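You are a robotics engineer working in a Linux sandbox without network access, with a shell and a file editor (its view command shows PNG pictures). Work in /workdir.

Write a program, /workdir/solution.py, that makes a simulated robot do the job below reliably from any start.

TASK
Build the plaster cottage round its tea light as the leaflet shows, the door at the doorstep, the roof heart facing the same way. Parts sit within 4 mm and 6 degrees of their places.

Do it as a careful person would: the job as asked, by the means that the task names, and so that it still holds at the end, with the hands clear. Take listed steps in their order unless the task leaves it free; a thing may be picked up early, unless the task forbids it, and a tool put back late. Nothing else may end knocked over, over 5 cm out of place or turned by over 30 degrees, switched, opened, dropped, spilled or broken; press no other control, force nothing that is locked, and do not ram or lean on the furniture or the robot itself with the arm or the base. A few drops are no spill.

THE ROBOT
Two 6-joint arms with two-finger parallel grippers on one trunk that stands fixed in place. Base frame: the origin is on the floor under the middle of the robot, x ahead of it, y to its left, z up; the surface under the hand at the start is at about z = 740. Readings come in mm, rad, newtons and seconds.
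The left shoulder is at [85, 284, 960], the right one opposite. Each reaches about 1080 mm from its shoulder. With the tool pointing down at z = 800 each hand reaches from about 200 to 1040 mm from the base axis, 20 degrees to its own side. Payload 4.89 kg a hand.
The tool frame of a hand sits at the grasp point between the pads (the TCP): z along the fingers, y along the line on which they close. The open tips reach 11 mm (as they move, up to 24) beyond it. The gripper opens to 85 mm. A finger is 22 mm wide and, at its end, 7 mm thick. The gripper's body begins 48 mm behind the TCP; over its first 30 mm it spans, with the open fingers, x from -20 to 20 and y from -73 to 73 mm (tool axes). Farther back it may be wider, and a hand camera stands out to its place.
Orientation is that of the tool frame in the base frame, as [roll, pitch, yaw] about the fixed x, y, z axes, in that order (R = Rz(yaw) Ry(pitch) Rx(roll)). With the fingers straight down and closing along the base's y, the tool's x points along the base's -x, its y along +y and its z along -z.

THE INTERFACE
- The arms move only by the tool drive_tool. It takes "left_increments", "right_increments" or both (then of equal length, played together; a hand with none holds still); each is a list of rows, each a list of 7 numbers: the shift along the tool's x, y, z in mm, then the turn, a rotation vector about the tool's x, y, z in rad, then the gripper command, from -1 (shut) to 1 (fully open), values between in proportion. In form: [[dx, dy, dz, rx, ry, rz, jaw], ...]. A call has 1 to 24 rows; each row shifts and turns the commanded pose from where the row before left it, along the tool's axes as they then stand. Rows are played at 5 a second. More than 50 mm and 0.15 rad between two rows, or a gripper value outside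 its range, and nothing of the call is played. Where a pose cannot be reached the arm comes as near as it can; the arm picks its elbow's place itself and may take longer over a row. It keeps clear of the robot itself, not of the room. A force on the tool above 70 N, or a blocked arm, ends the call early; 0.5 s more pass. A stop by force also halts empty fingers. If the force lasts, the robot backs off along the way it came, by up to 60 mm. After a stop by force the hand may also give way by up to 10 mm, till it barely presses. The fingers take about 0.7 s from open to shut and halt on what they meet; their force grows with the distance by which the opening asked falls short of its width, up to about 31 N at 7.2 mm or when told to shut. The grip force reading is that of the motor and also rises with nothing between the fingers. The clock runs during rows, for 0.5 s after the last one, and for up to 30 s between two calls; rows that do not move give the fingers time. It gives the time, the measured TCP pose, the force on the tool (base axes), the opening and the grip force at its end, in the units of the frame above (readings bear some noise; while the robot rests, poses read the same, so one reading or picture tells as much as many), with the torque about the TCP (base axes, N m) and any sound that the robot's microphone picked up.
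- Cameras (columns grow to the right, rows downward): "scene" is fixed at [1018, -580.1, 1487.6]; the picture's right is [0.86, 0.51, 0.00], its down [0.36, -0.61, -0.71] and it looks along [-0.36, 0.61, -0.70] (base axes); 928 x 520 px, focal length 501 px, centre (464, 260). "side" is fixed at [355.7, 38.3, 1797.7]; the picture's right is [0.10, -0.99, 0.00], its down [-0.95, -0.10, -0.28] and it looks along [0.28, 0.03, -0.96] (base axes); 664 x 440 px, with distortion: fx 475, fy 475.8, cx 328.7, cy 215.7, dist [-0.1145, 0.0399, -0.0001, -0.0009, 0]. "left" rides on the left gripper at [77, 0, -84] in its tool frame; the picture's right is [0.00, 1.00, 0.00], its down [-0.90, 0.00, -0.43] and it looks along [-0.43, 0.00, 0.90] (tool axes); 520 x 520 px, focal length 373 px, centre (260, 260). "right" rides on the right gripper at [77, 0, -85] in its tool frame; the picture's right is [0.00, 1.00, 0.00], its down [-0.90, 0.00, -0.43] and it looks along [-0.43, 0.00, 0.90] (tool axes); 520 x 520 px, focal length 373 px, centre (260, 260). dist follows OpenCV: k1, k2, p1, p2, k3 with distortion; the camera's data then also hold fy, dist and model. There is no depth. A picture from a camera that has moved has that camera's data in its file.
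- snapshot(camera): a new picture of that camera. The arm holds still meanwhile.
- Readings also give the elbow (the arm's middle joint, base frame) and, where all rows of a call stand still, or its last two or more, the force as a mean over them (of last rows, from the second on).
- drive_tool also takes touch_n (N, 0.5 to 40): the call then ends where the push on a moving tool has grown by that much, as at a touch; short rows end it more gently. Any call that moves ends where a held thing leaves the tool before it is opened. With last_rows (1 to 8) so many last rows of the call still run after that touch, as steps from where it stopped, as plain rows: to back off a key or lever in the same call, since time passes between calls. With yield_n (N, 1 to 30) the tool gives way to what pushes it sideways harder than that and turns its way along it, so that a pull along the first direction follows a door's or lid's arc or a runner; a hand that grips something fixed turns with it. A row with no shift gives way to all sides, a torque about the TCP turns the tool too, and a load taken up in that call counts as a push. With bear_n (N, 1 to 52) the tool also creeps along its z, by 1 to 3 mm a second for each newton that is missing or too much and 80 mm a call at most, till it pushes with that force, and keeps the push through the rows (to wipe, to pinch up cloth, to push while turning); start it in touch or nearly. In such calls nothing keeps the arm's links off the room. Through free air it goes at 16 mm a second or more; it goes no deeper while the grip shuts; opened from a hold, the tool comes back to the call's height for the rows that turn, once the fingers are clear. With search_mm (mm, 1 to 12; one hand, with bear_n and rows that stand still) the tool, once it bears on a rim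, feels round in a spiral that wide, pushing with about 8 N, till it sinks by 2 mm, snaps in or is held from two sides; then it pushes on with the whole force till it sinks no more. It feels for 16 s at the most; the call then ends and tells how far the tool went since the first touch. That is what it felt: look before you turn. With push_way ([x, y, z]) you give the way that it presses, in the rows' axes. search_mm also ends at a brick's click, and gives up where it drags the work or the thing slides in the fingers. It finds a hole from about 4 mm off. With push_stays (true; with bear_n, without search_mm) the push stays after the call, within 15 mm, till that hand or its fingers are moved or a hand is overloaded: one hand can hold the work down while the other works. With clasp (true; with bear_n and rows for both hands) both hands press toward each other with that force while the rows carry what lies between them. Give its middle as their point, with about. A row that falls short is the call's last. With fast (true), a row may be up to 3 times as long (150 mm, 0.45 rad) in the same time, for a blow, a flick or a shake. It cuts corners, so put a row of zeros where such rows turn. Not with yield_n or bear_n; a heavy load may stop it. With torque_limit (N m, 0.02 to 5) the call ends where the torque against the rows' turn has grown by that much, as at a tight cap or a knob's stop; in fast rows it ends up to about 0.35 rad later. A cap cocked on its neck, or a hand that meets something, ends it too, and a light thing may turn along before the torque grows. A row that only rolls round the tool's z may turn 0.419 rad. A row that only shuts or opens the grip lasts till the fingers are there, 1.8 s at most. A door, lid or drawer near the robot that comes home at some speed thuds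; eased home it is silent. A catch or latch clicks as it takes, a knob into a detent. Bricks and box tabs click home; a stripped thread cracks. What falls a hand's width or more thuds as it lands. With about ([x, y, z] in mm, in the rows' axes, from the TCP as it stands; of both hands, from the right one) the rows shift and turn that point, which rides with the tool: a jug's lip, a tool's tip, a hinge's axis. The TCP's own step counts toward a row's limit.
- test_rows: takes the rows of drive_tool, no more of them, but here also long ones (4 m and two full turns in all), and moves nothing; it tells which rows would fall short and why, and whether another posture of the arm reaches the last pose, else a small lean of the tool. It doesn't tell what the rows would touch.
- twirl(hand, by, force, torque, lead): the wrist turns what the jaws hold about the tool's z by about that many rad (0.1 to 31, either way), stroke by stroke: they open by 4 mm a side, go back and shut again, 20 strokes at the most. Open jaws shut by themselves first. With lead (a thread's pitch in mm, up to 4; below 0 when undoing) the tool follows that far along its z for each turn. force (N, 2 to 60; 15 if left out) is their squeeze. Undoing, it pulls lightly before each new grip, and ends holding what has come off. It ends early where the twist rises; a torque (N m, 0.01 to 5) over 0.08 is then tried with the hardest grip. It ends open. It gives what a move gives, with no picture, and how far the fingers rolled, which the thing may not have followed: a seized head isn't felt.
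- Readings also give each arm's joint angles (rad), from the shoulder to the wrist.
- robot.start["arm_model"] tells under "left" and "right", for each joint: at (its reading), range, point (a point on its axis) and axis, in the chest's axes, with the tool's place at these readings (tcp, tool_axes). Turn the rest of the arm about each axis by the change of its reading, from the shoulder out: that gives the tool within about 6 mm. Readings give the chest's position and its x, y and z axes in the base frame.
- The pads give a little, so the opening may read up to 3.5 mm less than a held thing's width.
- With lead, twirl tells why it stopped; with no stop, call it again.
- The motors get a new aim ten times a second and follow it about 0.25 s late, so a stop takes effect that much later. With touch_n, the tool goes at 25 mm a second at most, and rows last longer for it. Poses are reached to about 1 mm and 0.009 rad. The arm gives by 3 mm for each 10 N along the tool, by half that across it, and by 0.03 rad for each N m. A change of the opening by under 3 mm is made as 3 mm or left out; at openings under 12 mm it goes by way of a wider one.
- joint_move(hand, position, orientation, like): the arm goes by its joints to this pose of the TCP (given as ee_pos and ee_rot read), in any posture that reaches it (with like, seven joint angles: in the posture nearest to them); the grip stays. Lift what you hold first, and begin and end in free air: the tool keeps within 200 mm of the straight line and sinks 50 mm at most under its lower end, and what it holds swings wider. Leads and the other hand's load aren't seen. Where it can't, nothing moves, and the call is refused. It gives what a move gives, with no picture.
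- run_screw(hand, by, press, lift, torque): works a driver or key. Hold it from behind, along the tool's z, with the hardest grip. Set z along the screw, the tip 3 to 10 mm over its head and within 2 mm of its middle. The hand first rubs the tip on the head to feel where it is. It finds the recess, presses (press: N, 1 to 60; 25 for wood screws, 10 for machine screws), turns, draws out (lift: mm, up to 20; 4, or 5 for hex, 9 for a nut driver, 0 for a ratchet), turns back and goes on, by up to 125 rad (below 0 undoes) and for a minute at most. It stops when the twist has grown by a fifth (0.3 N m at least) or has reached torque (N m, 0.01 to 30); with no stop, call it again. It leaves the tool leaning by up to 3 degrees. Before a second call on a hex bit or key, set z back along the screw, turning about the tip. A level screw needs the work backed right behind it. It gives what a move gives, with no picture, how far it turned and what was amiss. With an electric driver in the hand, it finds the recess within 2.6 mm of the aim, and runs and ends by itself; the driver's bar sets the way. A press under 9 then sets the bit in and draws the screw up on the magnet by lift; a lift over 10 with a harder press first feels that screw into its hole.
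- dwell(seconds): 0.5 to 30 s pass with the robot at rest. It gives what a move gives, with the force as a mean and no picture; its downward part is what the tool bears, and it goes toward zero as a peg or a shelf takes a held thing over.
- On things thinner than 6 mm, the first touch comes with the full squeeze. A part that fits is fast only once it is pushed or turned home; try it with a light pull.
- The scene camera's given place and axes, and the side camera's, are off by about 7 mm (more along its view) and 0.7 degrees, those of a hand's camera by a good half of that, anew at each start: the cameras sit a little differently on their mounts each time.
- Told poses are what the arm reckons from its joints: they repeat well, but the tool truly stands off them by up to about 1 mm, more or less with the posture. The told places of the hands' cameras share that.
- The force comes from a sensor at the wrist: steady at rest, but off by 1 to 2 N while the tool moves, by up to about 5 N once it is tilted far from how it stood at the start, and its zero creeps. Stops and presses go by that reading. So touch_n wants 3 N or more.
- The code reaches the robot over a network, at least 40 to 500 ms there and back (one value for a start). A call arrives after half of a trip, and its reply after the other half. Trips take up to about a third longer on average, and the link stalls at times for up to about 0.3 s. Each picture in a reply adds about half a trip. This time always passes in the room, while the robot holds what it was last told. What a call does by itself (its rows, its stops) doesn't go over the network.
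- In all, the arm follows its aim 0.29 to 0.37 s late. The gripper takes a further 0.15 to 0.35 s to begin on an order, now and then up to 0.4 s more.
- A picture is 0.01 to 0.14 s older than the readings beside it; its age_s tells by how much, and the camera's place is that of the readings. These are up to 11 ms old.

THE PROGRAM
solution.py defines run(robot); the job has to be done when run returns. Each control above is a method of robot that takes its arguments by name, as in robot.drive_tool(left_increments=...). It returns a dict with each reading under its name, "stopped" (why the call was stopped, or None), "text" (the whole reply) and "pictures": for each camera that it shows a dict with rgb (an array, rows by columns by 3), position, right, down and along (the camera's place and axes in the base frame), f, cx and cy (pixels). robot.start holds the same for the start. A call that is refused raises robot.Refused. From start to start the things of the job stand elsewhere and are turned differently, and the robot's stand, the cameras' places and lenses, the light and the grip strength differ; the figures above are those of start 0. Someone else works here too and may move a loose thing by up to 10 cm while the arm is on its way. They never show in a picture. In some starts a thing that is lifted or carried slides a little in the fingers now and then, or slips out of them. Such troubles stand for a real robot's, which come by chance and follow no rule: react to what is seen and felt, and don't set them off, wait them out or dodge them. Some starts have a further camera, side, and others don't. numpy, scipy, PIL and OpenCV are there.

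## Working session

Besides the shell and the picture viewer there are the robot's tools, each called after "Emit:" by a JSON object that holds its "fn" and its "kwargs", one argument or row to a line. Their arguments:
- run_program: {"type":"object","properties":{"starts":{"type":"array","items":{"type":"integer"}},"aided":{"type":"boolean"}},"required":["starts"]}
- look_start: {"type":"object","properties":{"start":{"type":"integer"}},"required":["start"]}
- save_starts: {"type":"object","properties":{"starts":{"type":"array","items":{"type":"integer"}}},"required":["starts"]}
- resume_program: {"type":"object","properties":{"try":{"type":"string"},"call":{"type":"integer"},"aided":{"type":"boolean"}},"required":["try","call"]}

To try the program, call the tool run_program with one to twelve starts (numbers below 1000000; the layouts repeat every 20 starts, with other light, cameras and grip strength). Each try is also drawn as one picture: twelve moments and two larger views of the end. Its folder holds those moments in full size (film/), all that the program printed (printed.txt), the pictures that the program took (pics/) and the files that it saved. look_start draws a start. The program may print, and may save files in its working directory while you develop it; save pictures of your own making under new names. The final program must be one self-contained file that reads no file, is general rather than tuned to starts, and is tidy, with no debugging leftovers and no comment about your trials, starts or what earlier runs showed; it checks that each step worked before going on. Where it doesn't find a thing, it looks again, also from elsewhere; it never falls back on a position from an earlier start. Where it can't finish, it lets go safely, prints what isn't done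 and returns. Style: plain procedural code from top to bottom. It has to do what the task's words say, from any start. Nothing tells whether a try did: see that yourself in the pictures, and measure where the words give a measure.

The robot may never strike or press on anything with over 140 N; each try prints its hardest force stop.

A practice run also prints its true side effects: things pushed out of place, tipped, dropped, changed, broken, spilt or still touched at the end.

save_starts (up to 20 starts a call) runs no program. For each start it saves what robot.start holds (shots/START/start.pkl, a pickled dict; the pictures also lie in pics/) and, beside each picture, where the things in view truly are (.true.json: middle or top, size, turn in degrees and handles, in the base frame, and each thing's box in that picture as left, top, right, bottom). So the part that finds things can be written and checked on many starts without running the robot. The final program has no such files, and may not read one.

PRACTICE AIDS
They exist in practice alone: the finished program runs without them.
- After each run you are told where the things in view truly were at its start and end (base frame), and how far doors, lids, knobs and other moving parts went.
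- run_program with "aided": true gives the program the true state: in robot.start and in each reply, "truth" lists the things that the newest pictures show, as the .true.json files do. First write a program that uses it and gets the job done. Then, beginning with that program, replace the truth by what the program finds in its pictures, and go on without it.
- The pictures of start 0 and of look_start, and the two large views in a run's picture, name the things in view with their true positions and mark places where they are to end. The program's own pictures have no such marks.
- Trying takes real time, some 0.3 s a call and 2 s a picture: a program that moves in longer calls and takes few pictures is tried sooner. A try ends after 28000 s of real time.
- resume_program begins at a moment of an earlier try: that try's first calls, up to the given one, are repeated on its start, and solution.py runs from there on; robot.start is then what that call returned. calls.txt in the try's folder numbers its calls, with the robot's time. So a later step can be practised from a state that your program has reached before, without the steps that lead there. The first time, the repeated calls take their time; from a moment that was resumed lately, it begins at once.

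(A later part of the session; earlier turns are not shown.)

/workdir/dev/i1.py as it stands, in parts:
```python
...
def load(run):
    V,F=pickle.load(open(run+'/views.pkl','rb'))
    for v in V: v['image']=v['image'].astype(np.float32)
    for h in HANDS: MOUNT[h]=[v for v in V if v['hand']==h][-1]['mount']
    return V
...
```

Emit:
{"fn": "run_program", "kwargs": {
  "starts": [130,131,132,133,134,135,136,137,138,139]
}}

```text
start 130: the program ran to its end; ended at 1232 s after 546 calls; force stops 0; side effects: none; picture: runs/033_start130/film.png
truly, at the start (base frame, mm): cottage base middle [432.0, 34.0, 752.0], turned -141.0 degrees; battery tea light middle [728.0, -298.0, 759.0], turned -57.0 degrees; cottage heart wall middle [585.0, 408.0, 810.0], turned -81.0 degrees; cottage door wall middle [605.0, 278.0, 810.0], turned -81.0 degrees; cottage side wall middle [516.0, 398.0, 780.0], turned -81.0 degrees; cottage side wall middle [536.0, 267.0, 780.0], turned -81.0 degrees; cottage roof slab middle [666.0, -146.0, 754.0], turned -171.0 degrees; cottage roof slab middle [500.0, -131.0, 754.0], turned 97.0 degrees; cottage ridge beam middle [432.0, -220.0, 746.0], turned -106.0 degrees; cottage chimney middle [581.0, 84.0, 756.0], turned 34.0 degrees; cottage roof heart middle [628.0, -273.0, 764.0], turned -100.0 degrees; wall rack middle [560.0, 338.0, 749.0], turned -81.0 degrees; cottage leaflet middle [863.0, 71.0, 873.0], turned -86.0 degrees; pink mould half middle [519.0, -417.0, 750.0], turned -87.0 degrees; blue mould half middle [619.0, -417.0, 749.0], turned -87.0 degrees
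truly, at the end (base frame, mm): cottage base middle [432.0, 34.0, 752.0], turned -141.0 degrees; battery tea light middle [432.0, 34.0, 771.0], turned -17.0 degrees; cottage heart wall middle [461.0, -1.0, 814.0], turned -140.0 degrees; cottage door wall middle [404.0, 69.0, 814.0], turned 39.0 degrees; cottage side wall middle [463.0, 58.0, 784.0], turned 129.0 degrees; cottage side wall middle [402.0, 8.0, 784.0], turned -50.0 degrees; cottage roof slab middle [406.0, 12.0, 838.0], turned -141.0 degrees; cottage roof slab middle [459.0, 55.0, 838.0], turned 39.0 degrees; cottage ridge beam middle [432.0, 34.0, 858.0], turned -141.0 degrees; cottage chimney middle [461.0, -1.0, 880.0], turned 13.0 degrees; cottage roof heart middle [403.0, 69.0, 888.0], turned -141.0 degrees; pink mould half middle [519.0, -417.0, 750.0], turned -87.0 degrees; wall rack middle [560.0, 338.0, 749.0], turned -81.0 degrees; blue mould half middle [619.0, -417.0, 749.0], turned -87.0 degrees
The cottage is built.

start 131: the program ran to its end; ended at 842 s after 340 calls; force stops 0; side effects: none; picture: runs/033_start131/film.png
truly, at the start (base frame, mm): cottage base middle [758.0, 150.0, 752.0], turned 172.0 degrees; battery tea light middle [798.0, -6.0, 759.0], turned 173.0 degrees; cottage heart wall middle [757.0, 473.0, 810.0], turned -109.0 degrees; cottage door wall middle [715.0, 348.0, 810.0], turned -109.0 degrees; cottage side wall middle [690.0, 495.0, 780.0], turned -109.0 degrees; cottage side wall middle [648.0, 370.0, 780.0], turned -109.0 degrees; cottage roof slab middle [641.0, 19.0, 754.0], turned -90.0 degrees; cottage roof slab middle [677.0, -62.0, 754.0], turned 96.0 degrees; cottage ridge beam middle [516.0, -198.0, 746.0],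 turned 83.0 degrees; cottage chimney middle [792.0, -63.0, 756.0], turned 43.0 degrees; cottage roof heart middle [819.0, -181.0, 764.0], turned 5.0 degrees; pink mould half middle [619.0, -317.0, 750.0], turned -87.0 degrees; blue mould half middle [719.0, -317.0, 749.0], turned -87.0 degrees; wall rack middle [702.0, 421.0, 749.0], turned -109.0 degrees
truly, at the end (base frame, mm): cottage base middle [758.0, 150.0, 752.0], turned 172.0 degrees; battery tea light middle [758.0, 150.0, 771.0], turned -151.0 degrees; cottage heart wall middle [752.0, 106.0, 814.0], turned 172.0 degrees; cottage door wall middle [765.0, 195.0, 814.0], turned 172.0 degrees; cottage side wall middle [719.0, 156.0, 784.0], turned 82.0 degrees; cottage side wall middle [798.0, 145.0, 784.0], turned 82.0 degrees; cottage roof slab middle [725.0, 155.0, 838.0], turned 172.0 degrees; cottage roof slab middle [792.0, 146.0, 838.0], turned -8.0 degrees; cottage ridge beam middle [759.0, 150.0, 858.0], turned -8.0 degrees; cottage chimney middle [752.0, 106.0, 881.0], turned 64.0 degrees; cottage roof heart middle [765.0, 194.0, 888.0], turned -8.0 degrees; pink mould half middle [619.0, -317.0, 750.0], turned -87.0 degrees
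The cottage is built.

start 132: the program ran to its end; ended at 965 s after 396 calls; force stops 0; side effects: none; picture: runs/033_start132/film.png
truly, at the start (base frame, mm): cottage base middle [697.0, 72.0, 752.0], turned -89.0 degrees; battery tea light middle [852.0, 99.0, 759.0], turned 79.0 degrees; cottage heart wall middle [798.0, 385.0, 810.0], turned -78.0 degrees; cottage door wall middle [825.0, 256.0, 810.0], turned -78.0 degrees; cottage side wall middle [729.0, 371.0, 780.0], turned -78.0 degrees; cottage side wall middle [757.0, 241.0, 780.0], turned -78.0 degrees; cottage roof slab middle [729.0, -67.0, 754.0], turned -104.0 degrees; cottage roof slab middle [779.0, -188.0, 754.0], turned -111.0 degrees; cottage ridge beam middle [554.0, -104.0, 746.0], turned 151.0 degrees; cottage chimney middle [879.0, -230.0, 756.0], turned -36.0 degrees; cottage roof heart middle [974.0, -239.0, 764.0], turned -52.0 degrees; pink mould half middle [669.0, -417.0, 750.0], turned -87.0 degrees; blue mould half middle [769.0, -417.0, 749.0], turned -87.0 degrees; wall rack middle [777.0, 313.0, 749.0], turned -78.0 degrees; cottage leaflet middle [1021.0, 61.0, 873.0], turned -87.0 degrees
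truly, at the end (base frame, mm): cottage base middle [697.0, 72.0, 752.0], turned -89.0 degrees; cottage heart wall middle [742.0, 72.0, 814.0], turned 91.0 degrees; cottage door wall middle [651.0, 71.0, 814.0], turned -89.0 degrees; cottage side wall middle [696.0, 111.0, 784.0], turned 0.0 degrees; cottage side wall middle [697.0, 32.0, 784.0], turned 0.0 degrees; cottage roof slab middle [698.0, 37.0, 838.0], turned -89.0 degrees; cottage roof slab middle [696.0, 106.0, 838.0], turned 91.0 degrees; cottage ridge beam middle [696.0, 71.0, 858.0], turned 91.0 degrees; cottage chimney middle [742.0, 73.0, 880.0], turned -5.0 degrees; cottage roof heart middle [651.0, 71.0, 888.0], turned 90.0 degrees
The cottage is built.

start 133: the program ran to its end; ended at 859 s after 371 calls; force stops 0; side effects: none; picture: runs/033_start133/film.png
truly, at the start (base frame, mm): cottage base middle [657.0, 82.0, 752.0], turned -102.0 degrees; battery tea light middle [915.0, -29.0, 759.0], turned 53.0 degrees; cottage heart wall middle [751.0, 402.0, 810.0], turned -91.0 degrees; cottage door wall middle [750.0, 270.0, 810.0], turned -91.0 degrees; cottage side wall middle [681.0, 403.0, 780.0], turned -91.0 degrees; cottage side wall middle [680.0, 271.0, 780.0], turned -91.0 degrees; cottage roof slab middle [585.0, -109.0, 754.0], turned -15.0 degrees; cottage roof slab middle [827.0, 58.0, 754.0], turned -168.0 degrees; cottage ridge beam middle [687.0, -219.0, 746.0], turned -18.0 degrees; cottage chimney middle [751.0, -163.0, 756.0], turned -126.0 degrees; cottage roof heart middle [840.0, -201.0, 764.0], turned -11.0 degrees; wall rack middle [715.0, 336.0, 749.0], turned -91.0 degrees
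truly, at the end (base frame, mm): cottage base middle [657.0, 82.0, 752.0], turned -102.0 degrees; battery tea light middle [657.0, 82.0, 771.0], turned 56.0 degrees; cottage heart wall middle [702.0, 72.0, 814.0], turned 78.0 degrees; cottage door wall middle [613.0, 92.0, 814.0], turned -102.0 degrees; cottage side wall middle [666.0, 121.0, 784.0], turned 168.0 degrees; cottage side wall middle [650.0, 43.0, 784.0], turned -12.0 degrees; cottage roof slab middle [651.0, 48.0, 838.0], turned -102.0 degrees; cottage roof slab middle [664.0, 115.0, 838.0], turned 78.0 degrees; cottage ridge beam middle [658.0, 82.0, 858.0], turned -102.0 degrees; cottage chimney middle [702.0, 72.0, 880.0], turned -109.0 degrees; cottage roof heart middle [613.0, 92.0, 888.0], turned 78.0 degrees
The cottage is built.

start 134: the program ran to its end; ended at 899 s after 407 calls; force stops 0; side effects: none; picture: runs/033_start134/film.png
truly, at the start (base frame, mm): cottage base middle [579.0, 60.0, 752.0], turned -102.0 degrees; battery tea light middle [721.0, 39.0, 759.0], turned -90.0 degrees; cottage heart wall middle [711.0, 403.0, 810.0], turned -94.0 degrees; cottage door wall middle [701.0, 271.0, 810.0], turned -94.0 degrees; cottage side wall middle [641.0, 408.0, 780.0], turned -94.0 degrees; cottage side wall middle [631.0, 276.0, 780.0], turned -94.0 degrees; cottage roof slab middle [408.0, 65.0, 754.0], turned -167.0 degrees; cottage roof slab middle [551.0, -100.0, 754.0], turned 53.0 degrees; cottage ridge beam middle [466.0, -243.0, 746.0], turned -80.0 degrees; cottage chimney middle [770.0, -103.0, 756.0], turned -3.0 degrees; cottage roof heart middle [655.0, -151.0, 764.0], turned 91.0 degrees; wall rack middle [671.0, 340.0, 749.0],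 turned -94.0 degrees; blue mould half middle [619.0, -367.0, 749.0], turned -87.0 degrees; pink mould half middle [519.0, -367.0, 750.0], turned -87.0 degrees; cottage leaflet middle [882.0, 142.0, 873.0], turned -90.0 degrees
truly, at the end (base frame, mm): cottage base middle [579.0, 60.0, 752.0], turned -102.0 degrees; battery tea light middle [579.0, 60.0, 771.0], turned -102.0 degrees; cottage heart wall middle [624.0, 52.0, 814.0], turned 78.0 degrees; cottage door wall middle [535.0, 70.0, 814.0], turned 78.0 degrees; cottage side wall middle [571.0, 21.0, 784.0], turned 168.0 degrees; cottage side wall middle [588.0, 100.0, 784.0], turned 168.0 degrees; cottage roof slab middle [573.0, 27.0, 838.0], turned -102.0 degrees; cottage roof slab middle [586.0, 94.0, 838.0], turned 78.0 degrees; cottage ridge beam middle [579.0, 60.0, 858.0], turned -102.0 degrees; cottage chimney middle [624.0, 51.0, 880.0], turned 11.0 degrees; cottage roof heart middle [535.0, 71.0, 888.0], turned 78.0 degrees; pink mould half middle [519.0, -367.0, 750.0], turned -87.0 degrees; clamp base middle [544.0, -573.0, 774.0], turned -90.0 degrees; blue mould half middle [619.0, -367.0, 749.0], turned -87.0 degrees
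The cottage is built.

start 135: the program ran to its end; ended at 993 s after 402 calls; force stops 0; side effects: none; picture: runs/033_start135/film.png
truly, at the start (base frame, mm): cottage base middle [670.0, 100.0, 752.0], turned 177.0 degrees; battery tea light middle [794.0, -151.0, 759.0], turned 109.0 degrees; cottage heart wall middle [600.0, 390.0, 810.0], turned -121.0 degrees; cottage door wall middle [532.0, 277.0, 810.0], turned -121.0 degrees; cottage side wall middle [540.0, 426.0, 780.0], turned -121.0 degrees; cottage side wall middle [472.0, 313.0, 780.0], turned -121.0 degrees; cottage roof slab middle [439.0, 26.0, 754.0], turned 60.0 degrees; cottage roof slab middle [473.0, 146.0, 754.0], turned 71.0 degrees; cottage ridge beam middle [629.0, -68.0, 746.0], turned -26.0 degrees; cottage chimney middle [739.0, -191.0, 756.0], turned -163.0 degrees; cottage roof heart middle [736.0, -270.0, 764.0], turned 127.0 degrees; wall rack middle [536.0, 352.0, 749.0], turned -121.0 degrees; pink mould half middle [519.0, -367.0, 750.0], turned -87.0 degrees; blue mould half middle [619.0, -367.0, 749.0], turned -87.0 degrees
truly, at the end (base frame, mm): cottage base middle [670.0, 100.0, 752.0], turned 177.0 degrees; battery tea light middle [670.0, 100.0, 771.0], turned 120.0 degrees; cottage heart wall middle [668.0, 55.0, 814.0], turned 177.0 degrees; cottage door wall middle [673.0, 146.0, 814.0], turned 177.0 degrees; cottage side wall middle [630.0, 102.0, 784.0], turned 87.0 degrees; cottage side wall middle [710.0, 98.0, 784.0], turned 87.0 degrees; cottage roof slab middle [636.0, 102.0, 838.0], turned 177.0 degrees; cottage roof slab middle [704.0, 98.0, 838.0], turned -3.0 degrees; cottage ridge beam middle [670.0, 101.0,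 858.0], turned -3.0 degrees; cottage chimney middle [667.0, 55.0, 880.0], turned -151.0 degrees; cottage roof heart middle [673.0, 146.0, 888.0], turned 177.0 degrees; pink mould half middle [519.0, -367.0, 750.0], turned -87.0 degrees; wall rack middle [536.0, 352.0, 749.0], turned -121.0 degrees; clamp base middle [544.0, -573.0, 774.0], turned -90.0 degrees; blue mould half middle [619.0, -367.0, 749.0], turned -87.0 degrees
The cottage is built.

start 136: the program ran to its end; ended at 1415 s after 660 calls; force stops 0; side effects: none; picture: runs/033_start136/film.png
truly, at the start (base frame, mm): cottage base middle [588.0, 46.0, 752.0], turned 94.0 degrees; battery tea light middle [670.0, -141.0, 759.0], turned -27.0 degrees; cottage heart wall middle [724.0, 352.0, 810.0], turned -115.0 degrees; cottage door wall middle [668.0, 233.0, 810.0], turned -115.0 degrees; cottage side wall middle [661.0, 382.0, 780.0], turned -115.0 degrees; cottage side wall middle [605.0, 262.0, 780.0], turned -115.0 degrees; cottage roof slab middle [529.0, -80.0, 754.0], turned -95.0 degrees; cottage roof slab middle [441.0, -179.0, 754.0], turned 92.0 degrees; cottage ridge beam middle [577.0, -309.0, 746.0], turned -81.0 degrees; cottage chimney middle [839.0, -242.0, 756.0], turned 85.0 degrees; cottage roof heart middle [764.0, -176.0, 764.0], turned 7.0 degrees; blue mould half middle [619.0, -417.0, 749.0], turned -87.0 degrees; pink mould half middle [519.0, -417.0, 750.0], turned -87.0 degrees; wall rack middle [664.0, 307.0, 749.0], turned -115.0 degrees; cottage leaflet middle [883.0, 78.0, 873.0], turned -90.0 degrees
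truly, at the end (base frame, mm): cottage base middle [586.0, 47.0, 752.0], turned 94.0 degrees; battery tea light middle [586.0, 47.0, 771.0], turned -8.0 degrees; cottage heart wall middle [541.0, 44.0, 814.0], turned 94.0 degrees; cottage door wall middle [631.0, 50.0, 814.0], turned 94.0 degrees; cottage side wall middle [584.0, 87.0, 784.0], turned -176.0 degrees; cottage side wall middle [589.0, 7.0, 784.0], turned -176.0 degrees; cottage roof slab middle [589.0, 13.0, 838.0], turned -86.0 degrees; cottage roof slab middle [583.0, 81.0, 838.0], turned 94.0 degrees; cottage ridge beam middle [586.0, 48.0, 858.0], turned -86.0 degrees; cottage chimney middle [541.0, 45.0, 880.0], turned 120.0 degrees; cottage roof heart middle [631.0, 50.0, 888.0], turned 94.0 degrees; pink mould half middle [519.0, -417.0, 750.0], turned -87.0 degrees; blue mould half middle [619.0, -417.0, 749.0], turned -87.0 degrees
The cottage is built.

start 137: the program ran to its end; ended at 940 s after 365 calls; force stops 0; side effects: none; picture: runs/033_start137/film.png
truly, at the start (base frame, mm): cottage base middle [610.0, 45.0, 752.0], turned 16.0 degrees; battery tea light middle [873.0, -109.0, 759.0], turned 53.0 degrees; cottage heart wall middle [625.0, 390.0, 810.0], turned -80.0 degrees; cottage door wall middle [648.0, 260.0, 810.0], turned -80.0 degrees; cottage side wall middle [556.0, 377.0, 780.0], turned -80.0 degrees; cottage side wall middle [579.0, 247.0, 780.0], turned -80.0 degrees; cottage roof slab middle [513.0, -133.0, 754.0], turned -31.0 degrees; cottage roof slab middle [771.0, -21.0, 754.0], turned 179.0 degrees; cottage ridge beam middle [729.0, -133.0, 746.0], turned 84.0 degrees; cottage chimney middle [858.0, -291.0, 756.0], turned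 -178.0 degrees; cottage roof heart middle [719.0, -205.0, 764.0], turned 156.0 degrees; wall rack middle [602.0, 318.0, 749.0], turned -80.0 degrees; pink mould half middle [619.0, -367.0, 750.0], turned -87.0 degrees; blue mould half middle [719.0, -367.0, 749.0], turned -87.0 degrees; cottage leaflet middle [960.0, 217.0, 873.0], turned -85.0 degrees
truly, at the end (base frame, mm): cottage base middle [610.0, 45.0, 752.0], turned 16.0 degrees; battery tea light middle [610.0, 45.0, 771.0], turned 69.0 degrees; cottage heart wall middle [598.0, 88.0, 814.0], turned -164.0 degrees; cottage door wall middle [623.0, 2.0, 814.0], turned 16.0 degrees; cottage side wall middle [572.0, 34.0, 784.0], turned 106.0 degrees; cottage side wall middle [649.0, 56.0, 784.0], turned -74.0 degrees; cottage roof slab middle [643.0, 54.0, 838.0], turned 16.0 degrees; cottage roof slab middle [577.0, 36.0, 838.0], turned -164.0 degrees; cottage ridge beam middle [610.0, 46.0, 858.0], turned -164.0 degrees; cottage chimney middle [598.0, 88.0, 880.0], turned -148.0 degrees; cottage roof heart middle [623.0, 2.0, 888.0], turned -164.0 degrees; wall rack middle [602.0, 318.0, 749.0], turned -80.0 degrees; pink mould half middle [619.0, -367.0, 750.0], turned -87.0 degrees
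The cottage is built.

start 138: the program ran to its end; ended at 871 s after 386 calls; force stops 0; side effects: none; picture: runs/033_start138/film.png
truly, at the start (base frame, mm): cottage base middle [602.0, 51.0, 752.0], turned -89.0 degrees; battery tea light middle [727.0, -16.0, 759.0], turned -7.0 degrees; cottage heart wall middle [674.0, 362.0, 810.0], turned -74.0 degrees; cottage door wall middle [710.0, 235.0, 810.0], turned -74.0 degrees; cottage side wall middle [606.0, 343.0, 780.0], turned -74.0 degrees; cottage side wall middle [642.0, 216.0, 780.0], turned -74.0 degrees; cottage roof slab middle [599.0, -67.0, 754.0], turned 96.0 degrees; cottage roof slab middle [584.0, -192.0, 754.0], turned 94.0 degrees; cottage ridge beam middle [591.0, -281.0, 746.0], turned 70.0 degrees; cottage chimney middle [750.0, -79.0, 756.0], turned -153.0 degrees; cottage roof heart middle [872.0, -115.0, 764.0], turned 71.0 degrees; wall rack middle [658.0, 289.0, 749.0], turned -74.0 degrees; cottage leaflet middle [900.0, 185.0, 873.0], turned -84.0 degrees; blue mould half middle [669.0, -417.0, 749.0], turned -87.0 degrees; pink mould half middle [569.0, -417.0, 750.0], turned -87.0 degrees
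truly, at the end (base frame, mm): cottage base middle [602.0, 51.0, 752.0], turned -89.0 degrees; battery tea light middle [602.0, 51.0, 771.0], turned 2.0 degrees; cottage heart wall middle [647.0, 53.0, 814.0], turned 91.0 degrees; cottage door wall middle [557.0, 50.0, 814.0], turned -88.0 degrees; cottage side wall middle [601.0, 91.0, 784.0], turned 1.0 degrees; cottage side wall middle [603.0, 11.0, 784.0], turned 1.0 degrees; cottage roof slab middle [602.0, 86.0, 838.0], turned 91.0 degrees; cottage roof slab middle [603.0, 17.0, 838.0], turned -89.0 degrees; cottage ridge beam middle [602.0, 51.0, 858.0], turned 91.0 degrees; cottage chimney middle [648.0, 52.0, 880.0], turned -136.0 degrees; cottage roof heart middle [557.0, 50.0, 888.0], turned 92.0 degrees; pink mould half middle [569.0, -417.0, 750.0], turned -87.0 degrees
The cottage is built.

start 139: the program ran to its end; ended at 865 s after 361 calls; force stops 0; side effects: none; picture: runs/033_start139/film.png
truly, at the start (base frame, mm): cottage base middle [627.0, 23.0, 752.0], turned -3.0 degrees; battery tea light middle [845.0, -171.0, 759.0], turned -62.0 degrees; cottage heart wall middle [730.0, 371.0, 810.0], turned -97.0 degrees; cottage door wall middle [714.0, 240.0, 810.0], turned -97.0 degrees; cottage side wall middle [661.0, 379.0, 780.0], turned -97.0 degrees; cottage side wall middle [645.0, 248.0, 780.0], turned -97.0 degrees; cottage roof slab middle [711.0, -158.0, 754.0], turned 120.0 degrees; cottage roof slab middle [820.0, 164.0, 754.0], turned -162.0 degrees; cottage ridge beam middle [474.0, -135.0, 746.0], turned -112.0 degrees; cottage chimney middle [754.0, 8.0, 756.0], turned -110.0 degrees; cottage roof heart middle [711.0, -247.0, 764.0], turned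 -166.0 degrees; wall rack middle [688.0, 310.0, 749.0], turned -97.0 degrees; pink mould half middle [619.0, -417.0, 750.0], turned -87.0 degrees; blue mould half middle [719.0, -417.0, 749.0], turned -87.0 degrees
truly, at the end (base frame, mm): cottage base middle [627.0, 23.0, 752.0], turned -3.0 degrees; battery tea light middle [627.0, 23.0, 771.0], turned -50.0 degrees; cottage heart wall middle [629.0, 68.0, 814.0], turned 177.0 degrees; cottage door wall middle [625.0, -22.0, 814.0], turned 177.0 degrees; cottage side wall middle [667.0, 21.0, 784.0], turned 88.0 degrees; cottage side wall middle [586.0, 25.0, 784.0], turned 88.0 degrees; cottage roof slab middle [661.0, 21.0, 838.0], turned -3.0 degrees; cottage roof slab middle [593.0, 24.0, 838.0], turned 177.0 degrees; cottage ridge beam middle [627.0, 23.0, 858.0], turned -2.0 degrees; cottage chimney middle [630.0, 68.0, 880.0], turned -112.0 degrees; cottage roof heart middle [625.0, -21.0, 888.0], turned 178.0 degrees; pink mould half middle [619.0, -417.0, 750.0], turned -87.0 degrees
The cottage is built.
```

```bash
cd /workdir; ls runs/033_start136 | head; ls runs/033_start136/pics | wc -l; sed -n '95,104p' runs/033_start136/calls.txt | cut -c1-260; for d in runs/033_start13?; do echo $d $(grep -c "left the tool" $d/calls.txt) $(grep -ci "thud\|heard\|crack" $d/calls.txt) $(cat $d/printed.txt | tr '\n' ' '); done; cmp solution.py runs/033_start130/solution.py && echo same
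```

```text
calls.txt
film
film.png
pics
printed.txt
solution.py
366
95 244.4 s snapshot
96 247.1 s drive_tool
97 252.8 s drive_tool
98 253.7 s drive_tool
99 253.8 s snapshot
100 258.0 s drive_tool
101 258.1 s snapshot
102 259.4 s drive_tool
103 260.5 s drive_tool
104 261.6 s drive_tool
runs/033_start130 0 0 The cottage is built.
runs/033_start131 0 0 The cottage is built.
runs/033_start132 0 0 The cottage is built.
runs/033_start133 0 0 The cottage is built.
runs/033_start134 0 0 The cottage is built.
runs/033_start135 0 0 The cottage is built.
runs/033_start136 0 0 The cottage is built.
runs/033_start137 0 0 The cottage is built.
runs/033_start138 0 0 The cottage is built.
runs/033_start139 0 0 The cottage is built.
same
```

View /workdir/runs/033_start132/film.png

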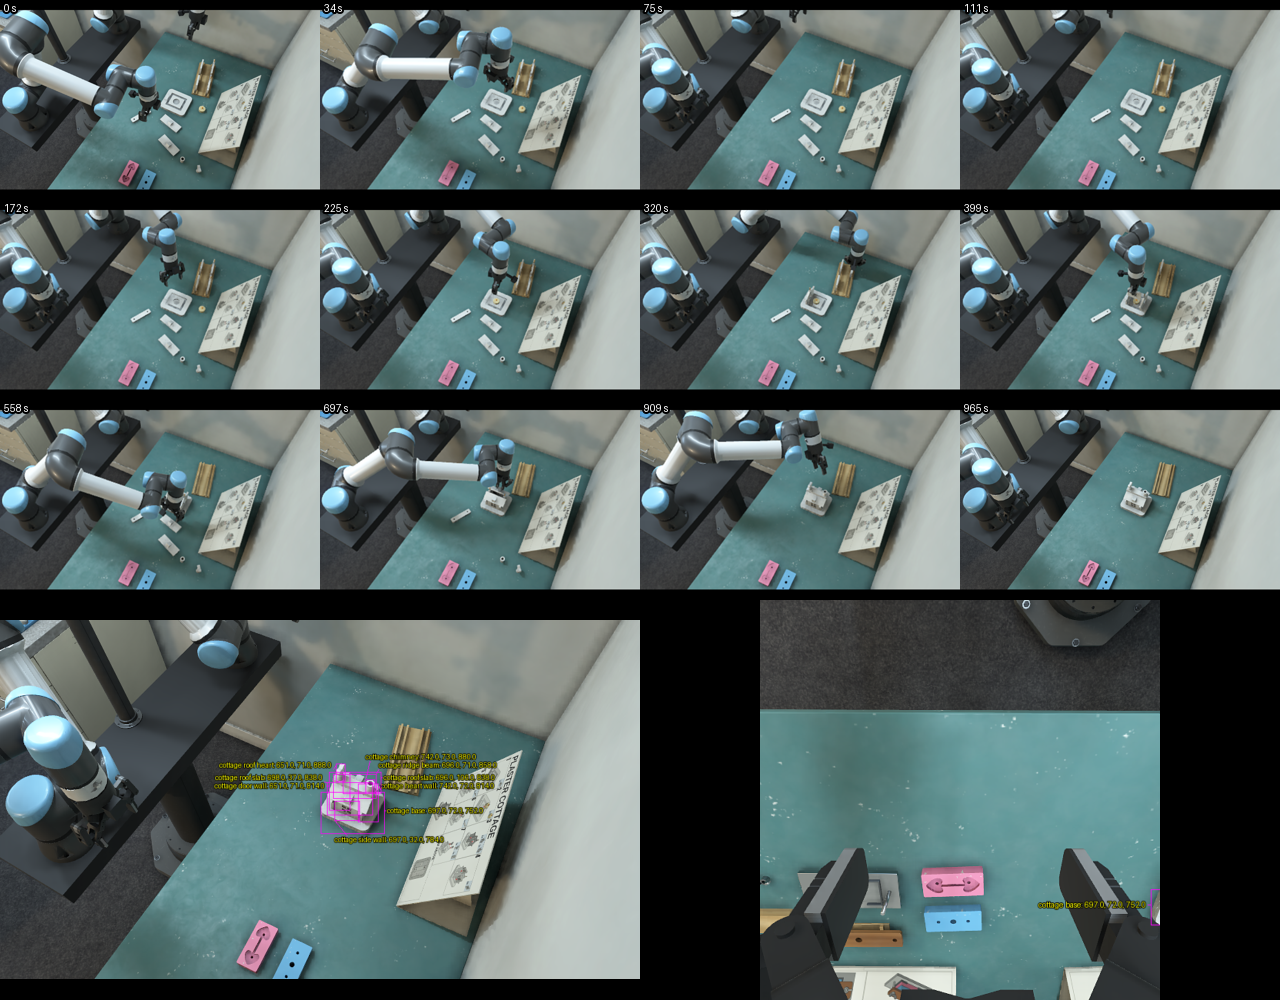

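View /workdir/runs/033_start136/film.png

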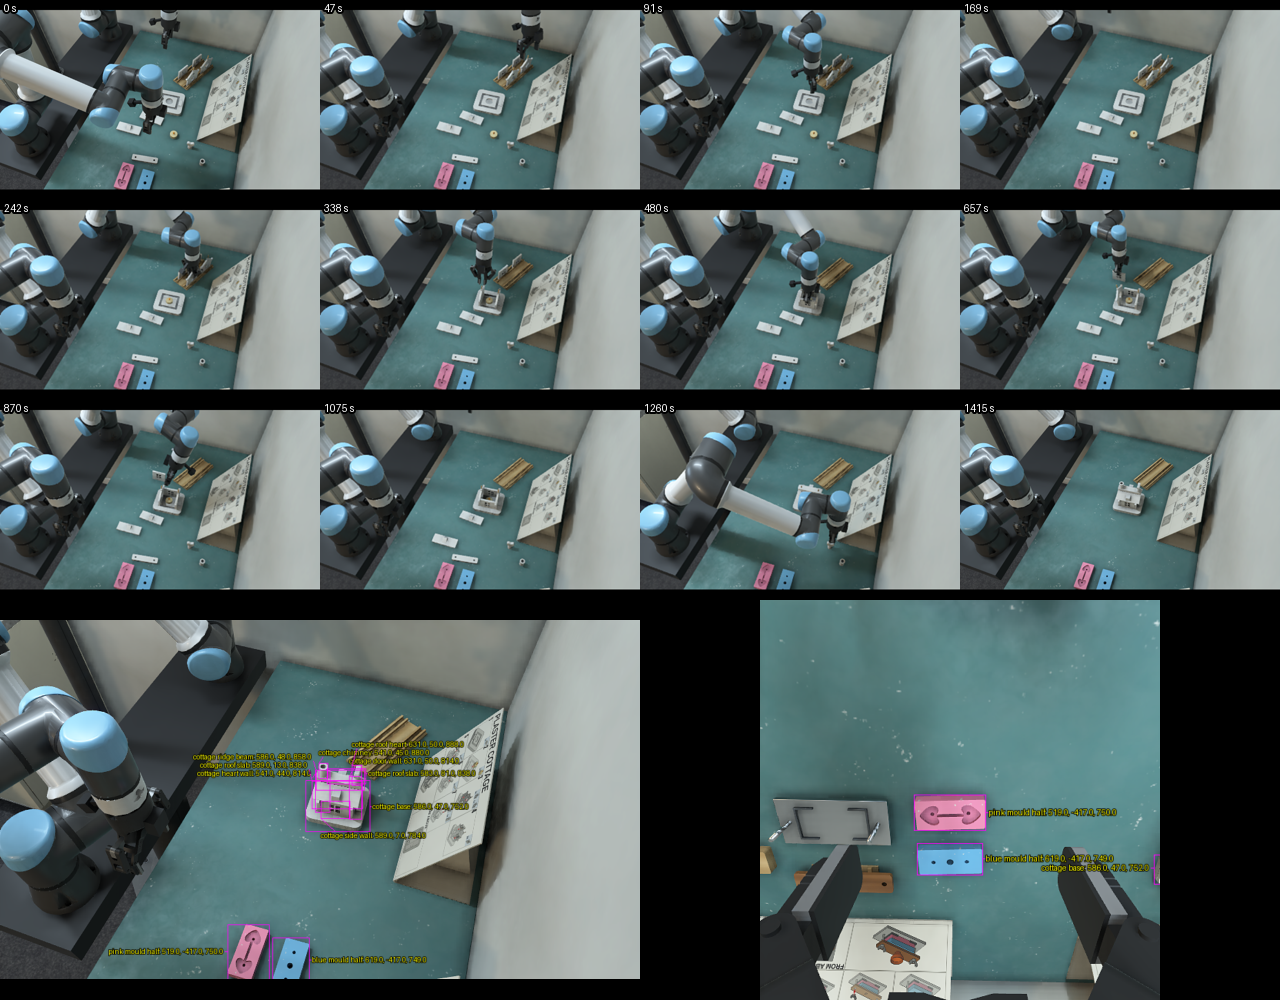

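```bash
cd /workdir; ls runs/033_start136/pics | grep png | sed -n '45,75p' | tr '\n' ' '; cat runs/033_start136/pics/$(ls runs/033_start136/pics | grep json | sed -n 55p); echo; python3 - <<'E'
import glob,json,re
for s in (136,130):
    d=f'runs/033_start{s}'
    T=[l.split() for l in open(d+'/calls.txt') if 'snapshot' in l]
    P=sorted(glob.glob(d+'/pics/*.json'))
    print(s,len(T),len(P))
    print(' '.join(f"{p.split('/')[-1][:5]}:{json.load(open(p))['position'][2]:.0f}" for p in P[40:150]))
E
```

```text
155_left.png 159_left.png 161_left.png 177_left.png 179_left.png 182_left.png 185_left.png 189_left.png 192_left.png 195_left.png 198_left.png 203_left.png 214_left.png 217_left.png 221_left.png 223_left.png 227_left.png 230_left.png 232_left.png 236_left.png 246_left.png 258_left.png 269_left.png 279_left.png 286_left.png 294_left.png 302_left.png 312_left.png 322_left.png 329_left.png 337_left.png {"position": [508.0, 79.9, 981.4], "right": [-0.0733, 0.9973, -0.0047], "down": [0.899, 0.068, 0.4327], "along": [0.4318, 0.0274, -0.9015], "f": 373.2, "cx": 260.0, "cy": 260.0, "age_s": 0.036}
136 179 183
142_l:981 144_l:1022 148_l:1022 150_l:976 155_l:906 159_l:970 161_l:923 177_l:980 179_l:1022 182_l:1022 185_l:970 189_l:900 192_l:1016 195_l:1031 198_l:981 203_l:917 214_l:974 217_l:1019 221_l:992 223_l:970 227_l:899 230_l:1015 232_l:981 236_l:996 246_l:916 258_l:916 269_l:916 279_l:916 286_l:916 294_l:915 302_l:916 312_l:916 322_l:916 329_l:915 337_l:916 345_l:915 353_l:916 361_l:917 373_l:1027 376_l:1043 380_l:935 390_r:1184 392_r:1185 394_r:1170 396_r:1170 398_r:1185 401_r:1184 404_l:1184 406_l:1170 408_l:1185 410_l:1170 412_l:1185 414_l:1184 418_l:1003 420_l:1003 422_l:1002 424_l:1002 426_l:1002 429_l:1031 432_l:1031 434_l:1031 436_l:1030 438_l:1031 441_l:975 445_l:908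 450_l:1029 453_l:1043 455_l:981 465_l:922 473_l:978 476_l:1022 479_l:1022 481_l:962 485_l:892 488_l:1016 491_l:1030 493_l:981 498_l:915 505_l:975 508_l:991 511_l:992 516_r:919 520_r:850 525_r:1184 527_r:1184 529_r:1170 531_r:1169 533_r:1185 535_r:1185 538_l:1186 541_l:1170 543_l:1185 545_l:1170 547_l:1185 549_l:1185 552_l:1006 554_l:1008 556_l:1008 558_l:1008 560_l:1007 565_r:919 570_r:850 573_r:1008 575_r:977 582_r:1036 585_r:1044 588_r:1044 591_r:943 595_r:874 598_r:939
130 170 174
140_l:979 144_l:1021 147_l:1021 150_l:974 154_l:906 157_l:969 161_l:983 163_l:983 167_l:968 179_r:1185 181_r:1185 183_r:1169 185_r:1172 188_r:1184 190_r:1186 193_l:1185 195_l:1170 198_l:1185 200_l:1170 202_l:1185 204_l:1184 208_l:993 210_l:993 212_l:993 214_l:992 216_l:992 222_r:968 226_r:898 229_r:970 232_r:922 242_r:980 245_r:1021 249_r:1020 253_l:970 257_l:900 261_l:1016 263_l:980 267_l:915 277_l:916 283_l:915 290_l:977 294_l:1024 298_l:993 300_l:969 304_l:900 312_r:1185 314_r:1184 316_r:1169 318_r:1170 320_r:1185 322_r:1184 326_l:1184 328_l:1169 330_l:1185 332_l:1171 334_l:1185 336_l:1185 340_l:1001 342_l:1002 344_l:1002 346_l:1001 348_l:1003 350_l:968 354_l:899 359_l:1015 362_l:1030 364_l:1030 367_l:1046 371_l:956 381_r:1184 383_r:1185 385_r:1169 387_r:1169 389_r:1185 391_r:1183 394_l:1186 396_l:1170 399_l:1185 401_l:1170 403_l:1185 405_l:1184 408_l:1002 410_l:1003 412_l:1001 414_l:1001 417_l:1002 420_l:962 424_l:892 427_l:1016 429_l:980 434_l:916 443_l:974 445_l:990 448_l:991 452_r:943 457_r:874 460_r:940 463_r:910 470_r:970 473_r:1044 477_r:1076 479_r:920 483_r:850 486_r:1007 489_r:978 500_r:1036 503_r:1045 507_r:1075 510_r:920 514_r:851
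```

```bash
cd /workdir; python3 - <<'E'
import cv2,numpy as np
def M(items,f):
    ims=[]
    for s,n in items:
        import glob
        im=cv2.imread(glob.glob(f'runs/033_start{s}/pics/{n:03d}_*.png')[0]); cv2.putText(im,f'{s}:{n}',(4,16),0,0.5,(0,255,255),1); ims.append(cv2.resize(im,(400,400),interpolation=cv2.INTER_AREA))
    cv2.imwrite(f,np.vstack([np.hstack(ims[i:i+4]) for i in range(0,len(ims),4)]))
M([(136,227),(136,236),(136,246),(136,373),(130,161),(130,167),(130,304),(130,326),(130,354),(130,359),(130,364),(130,371)],'dev/m.png')
E
```

```text
(no output)
```

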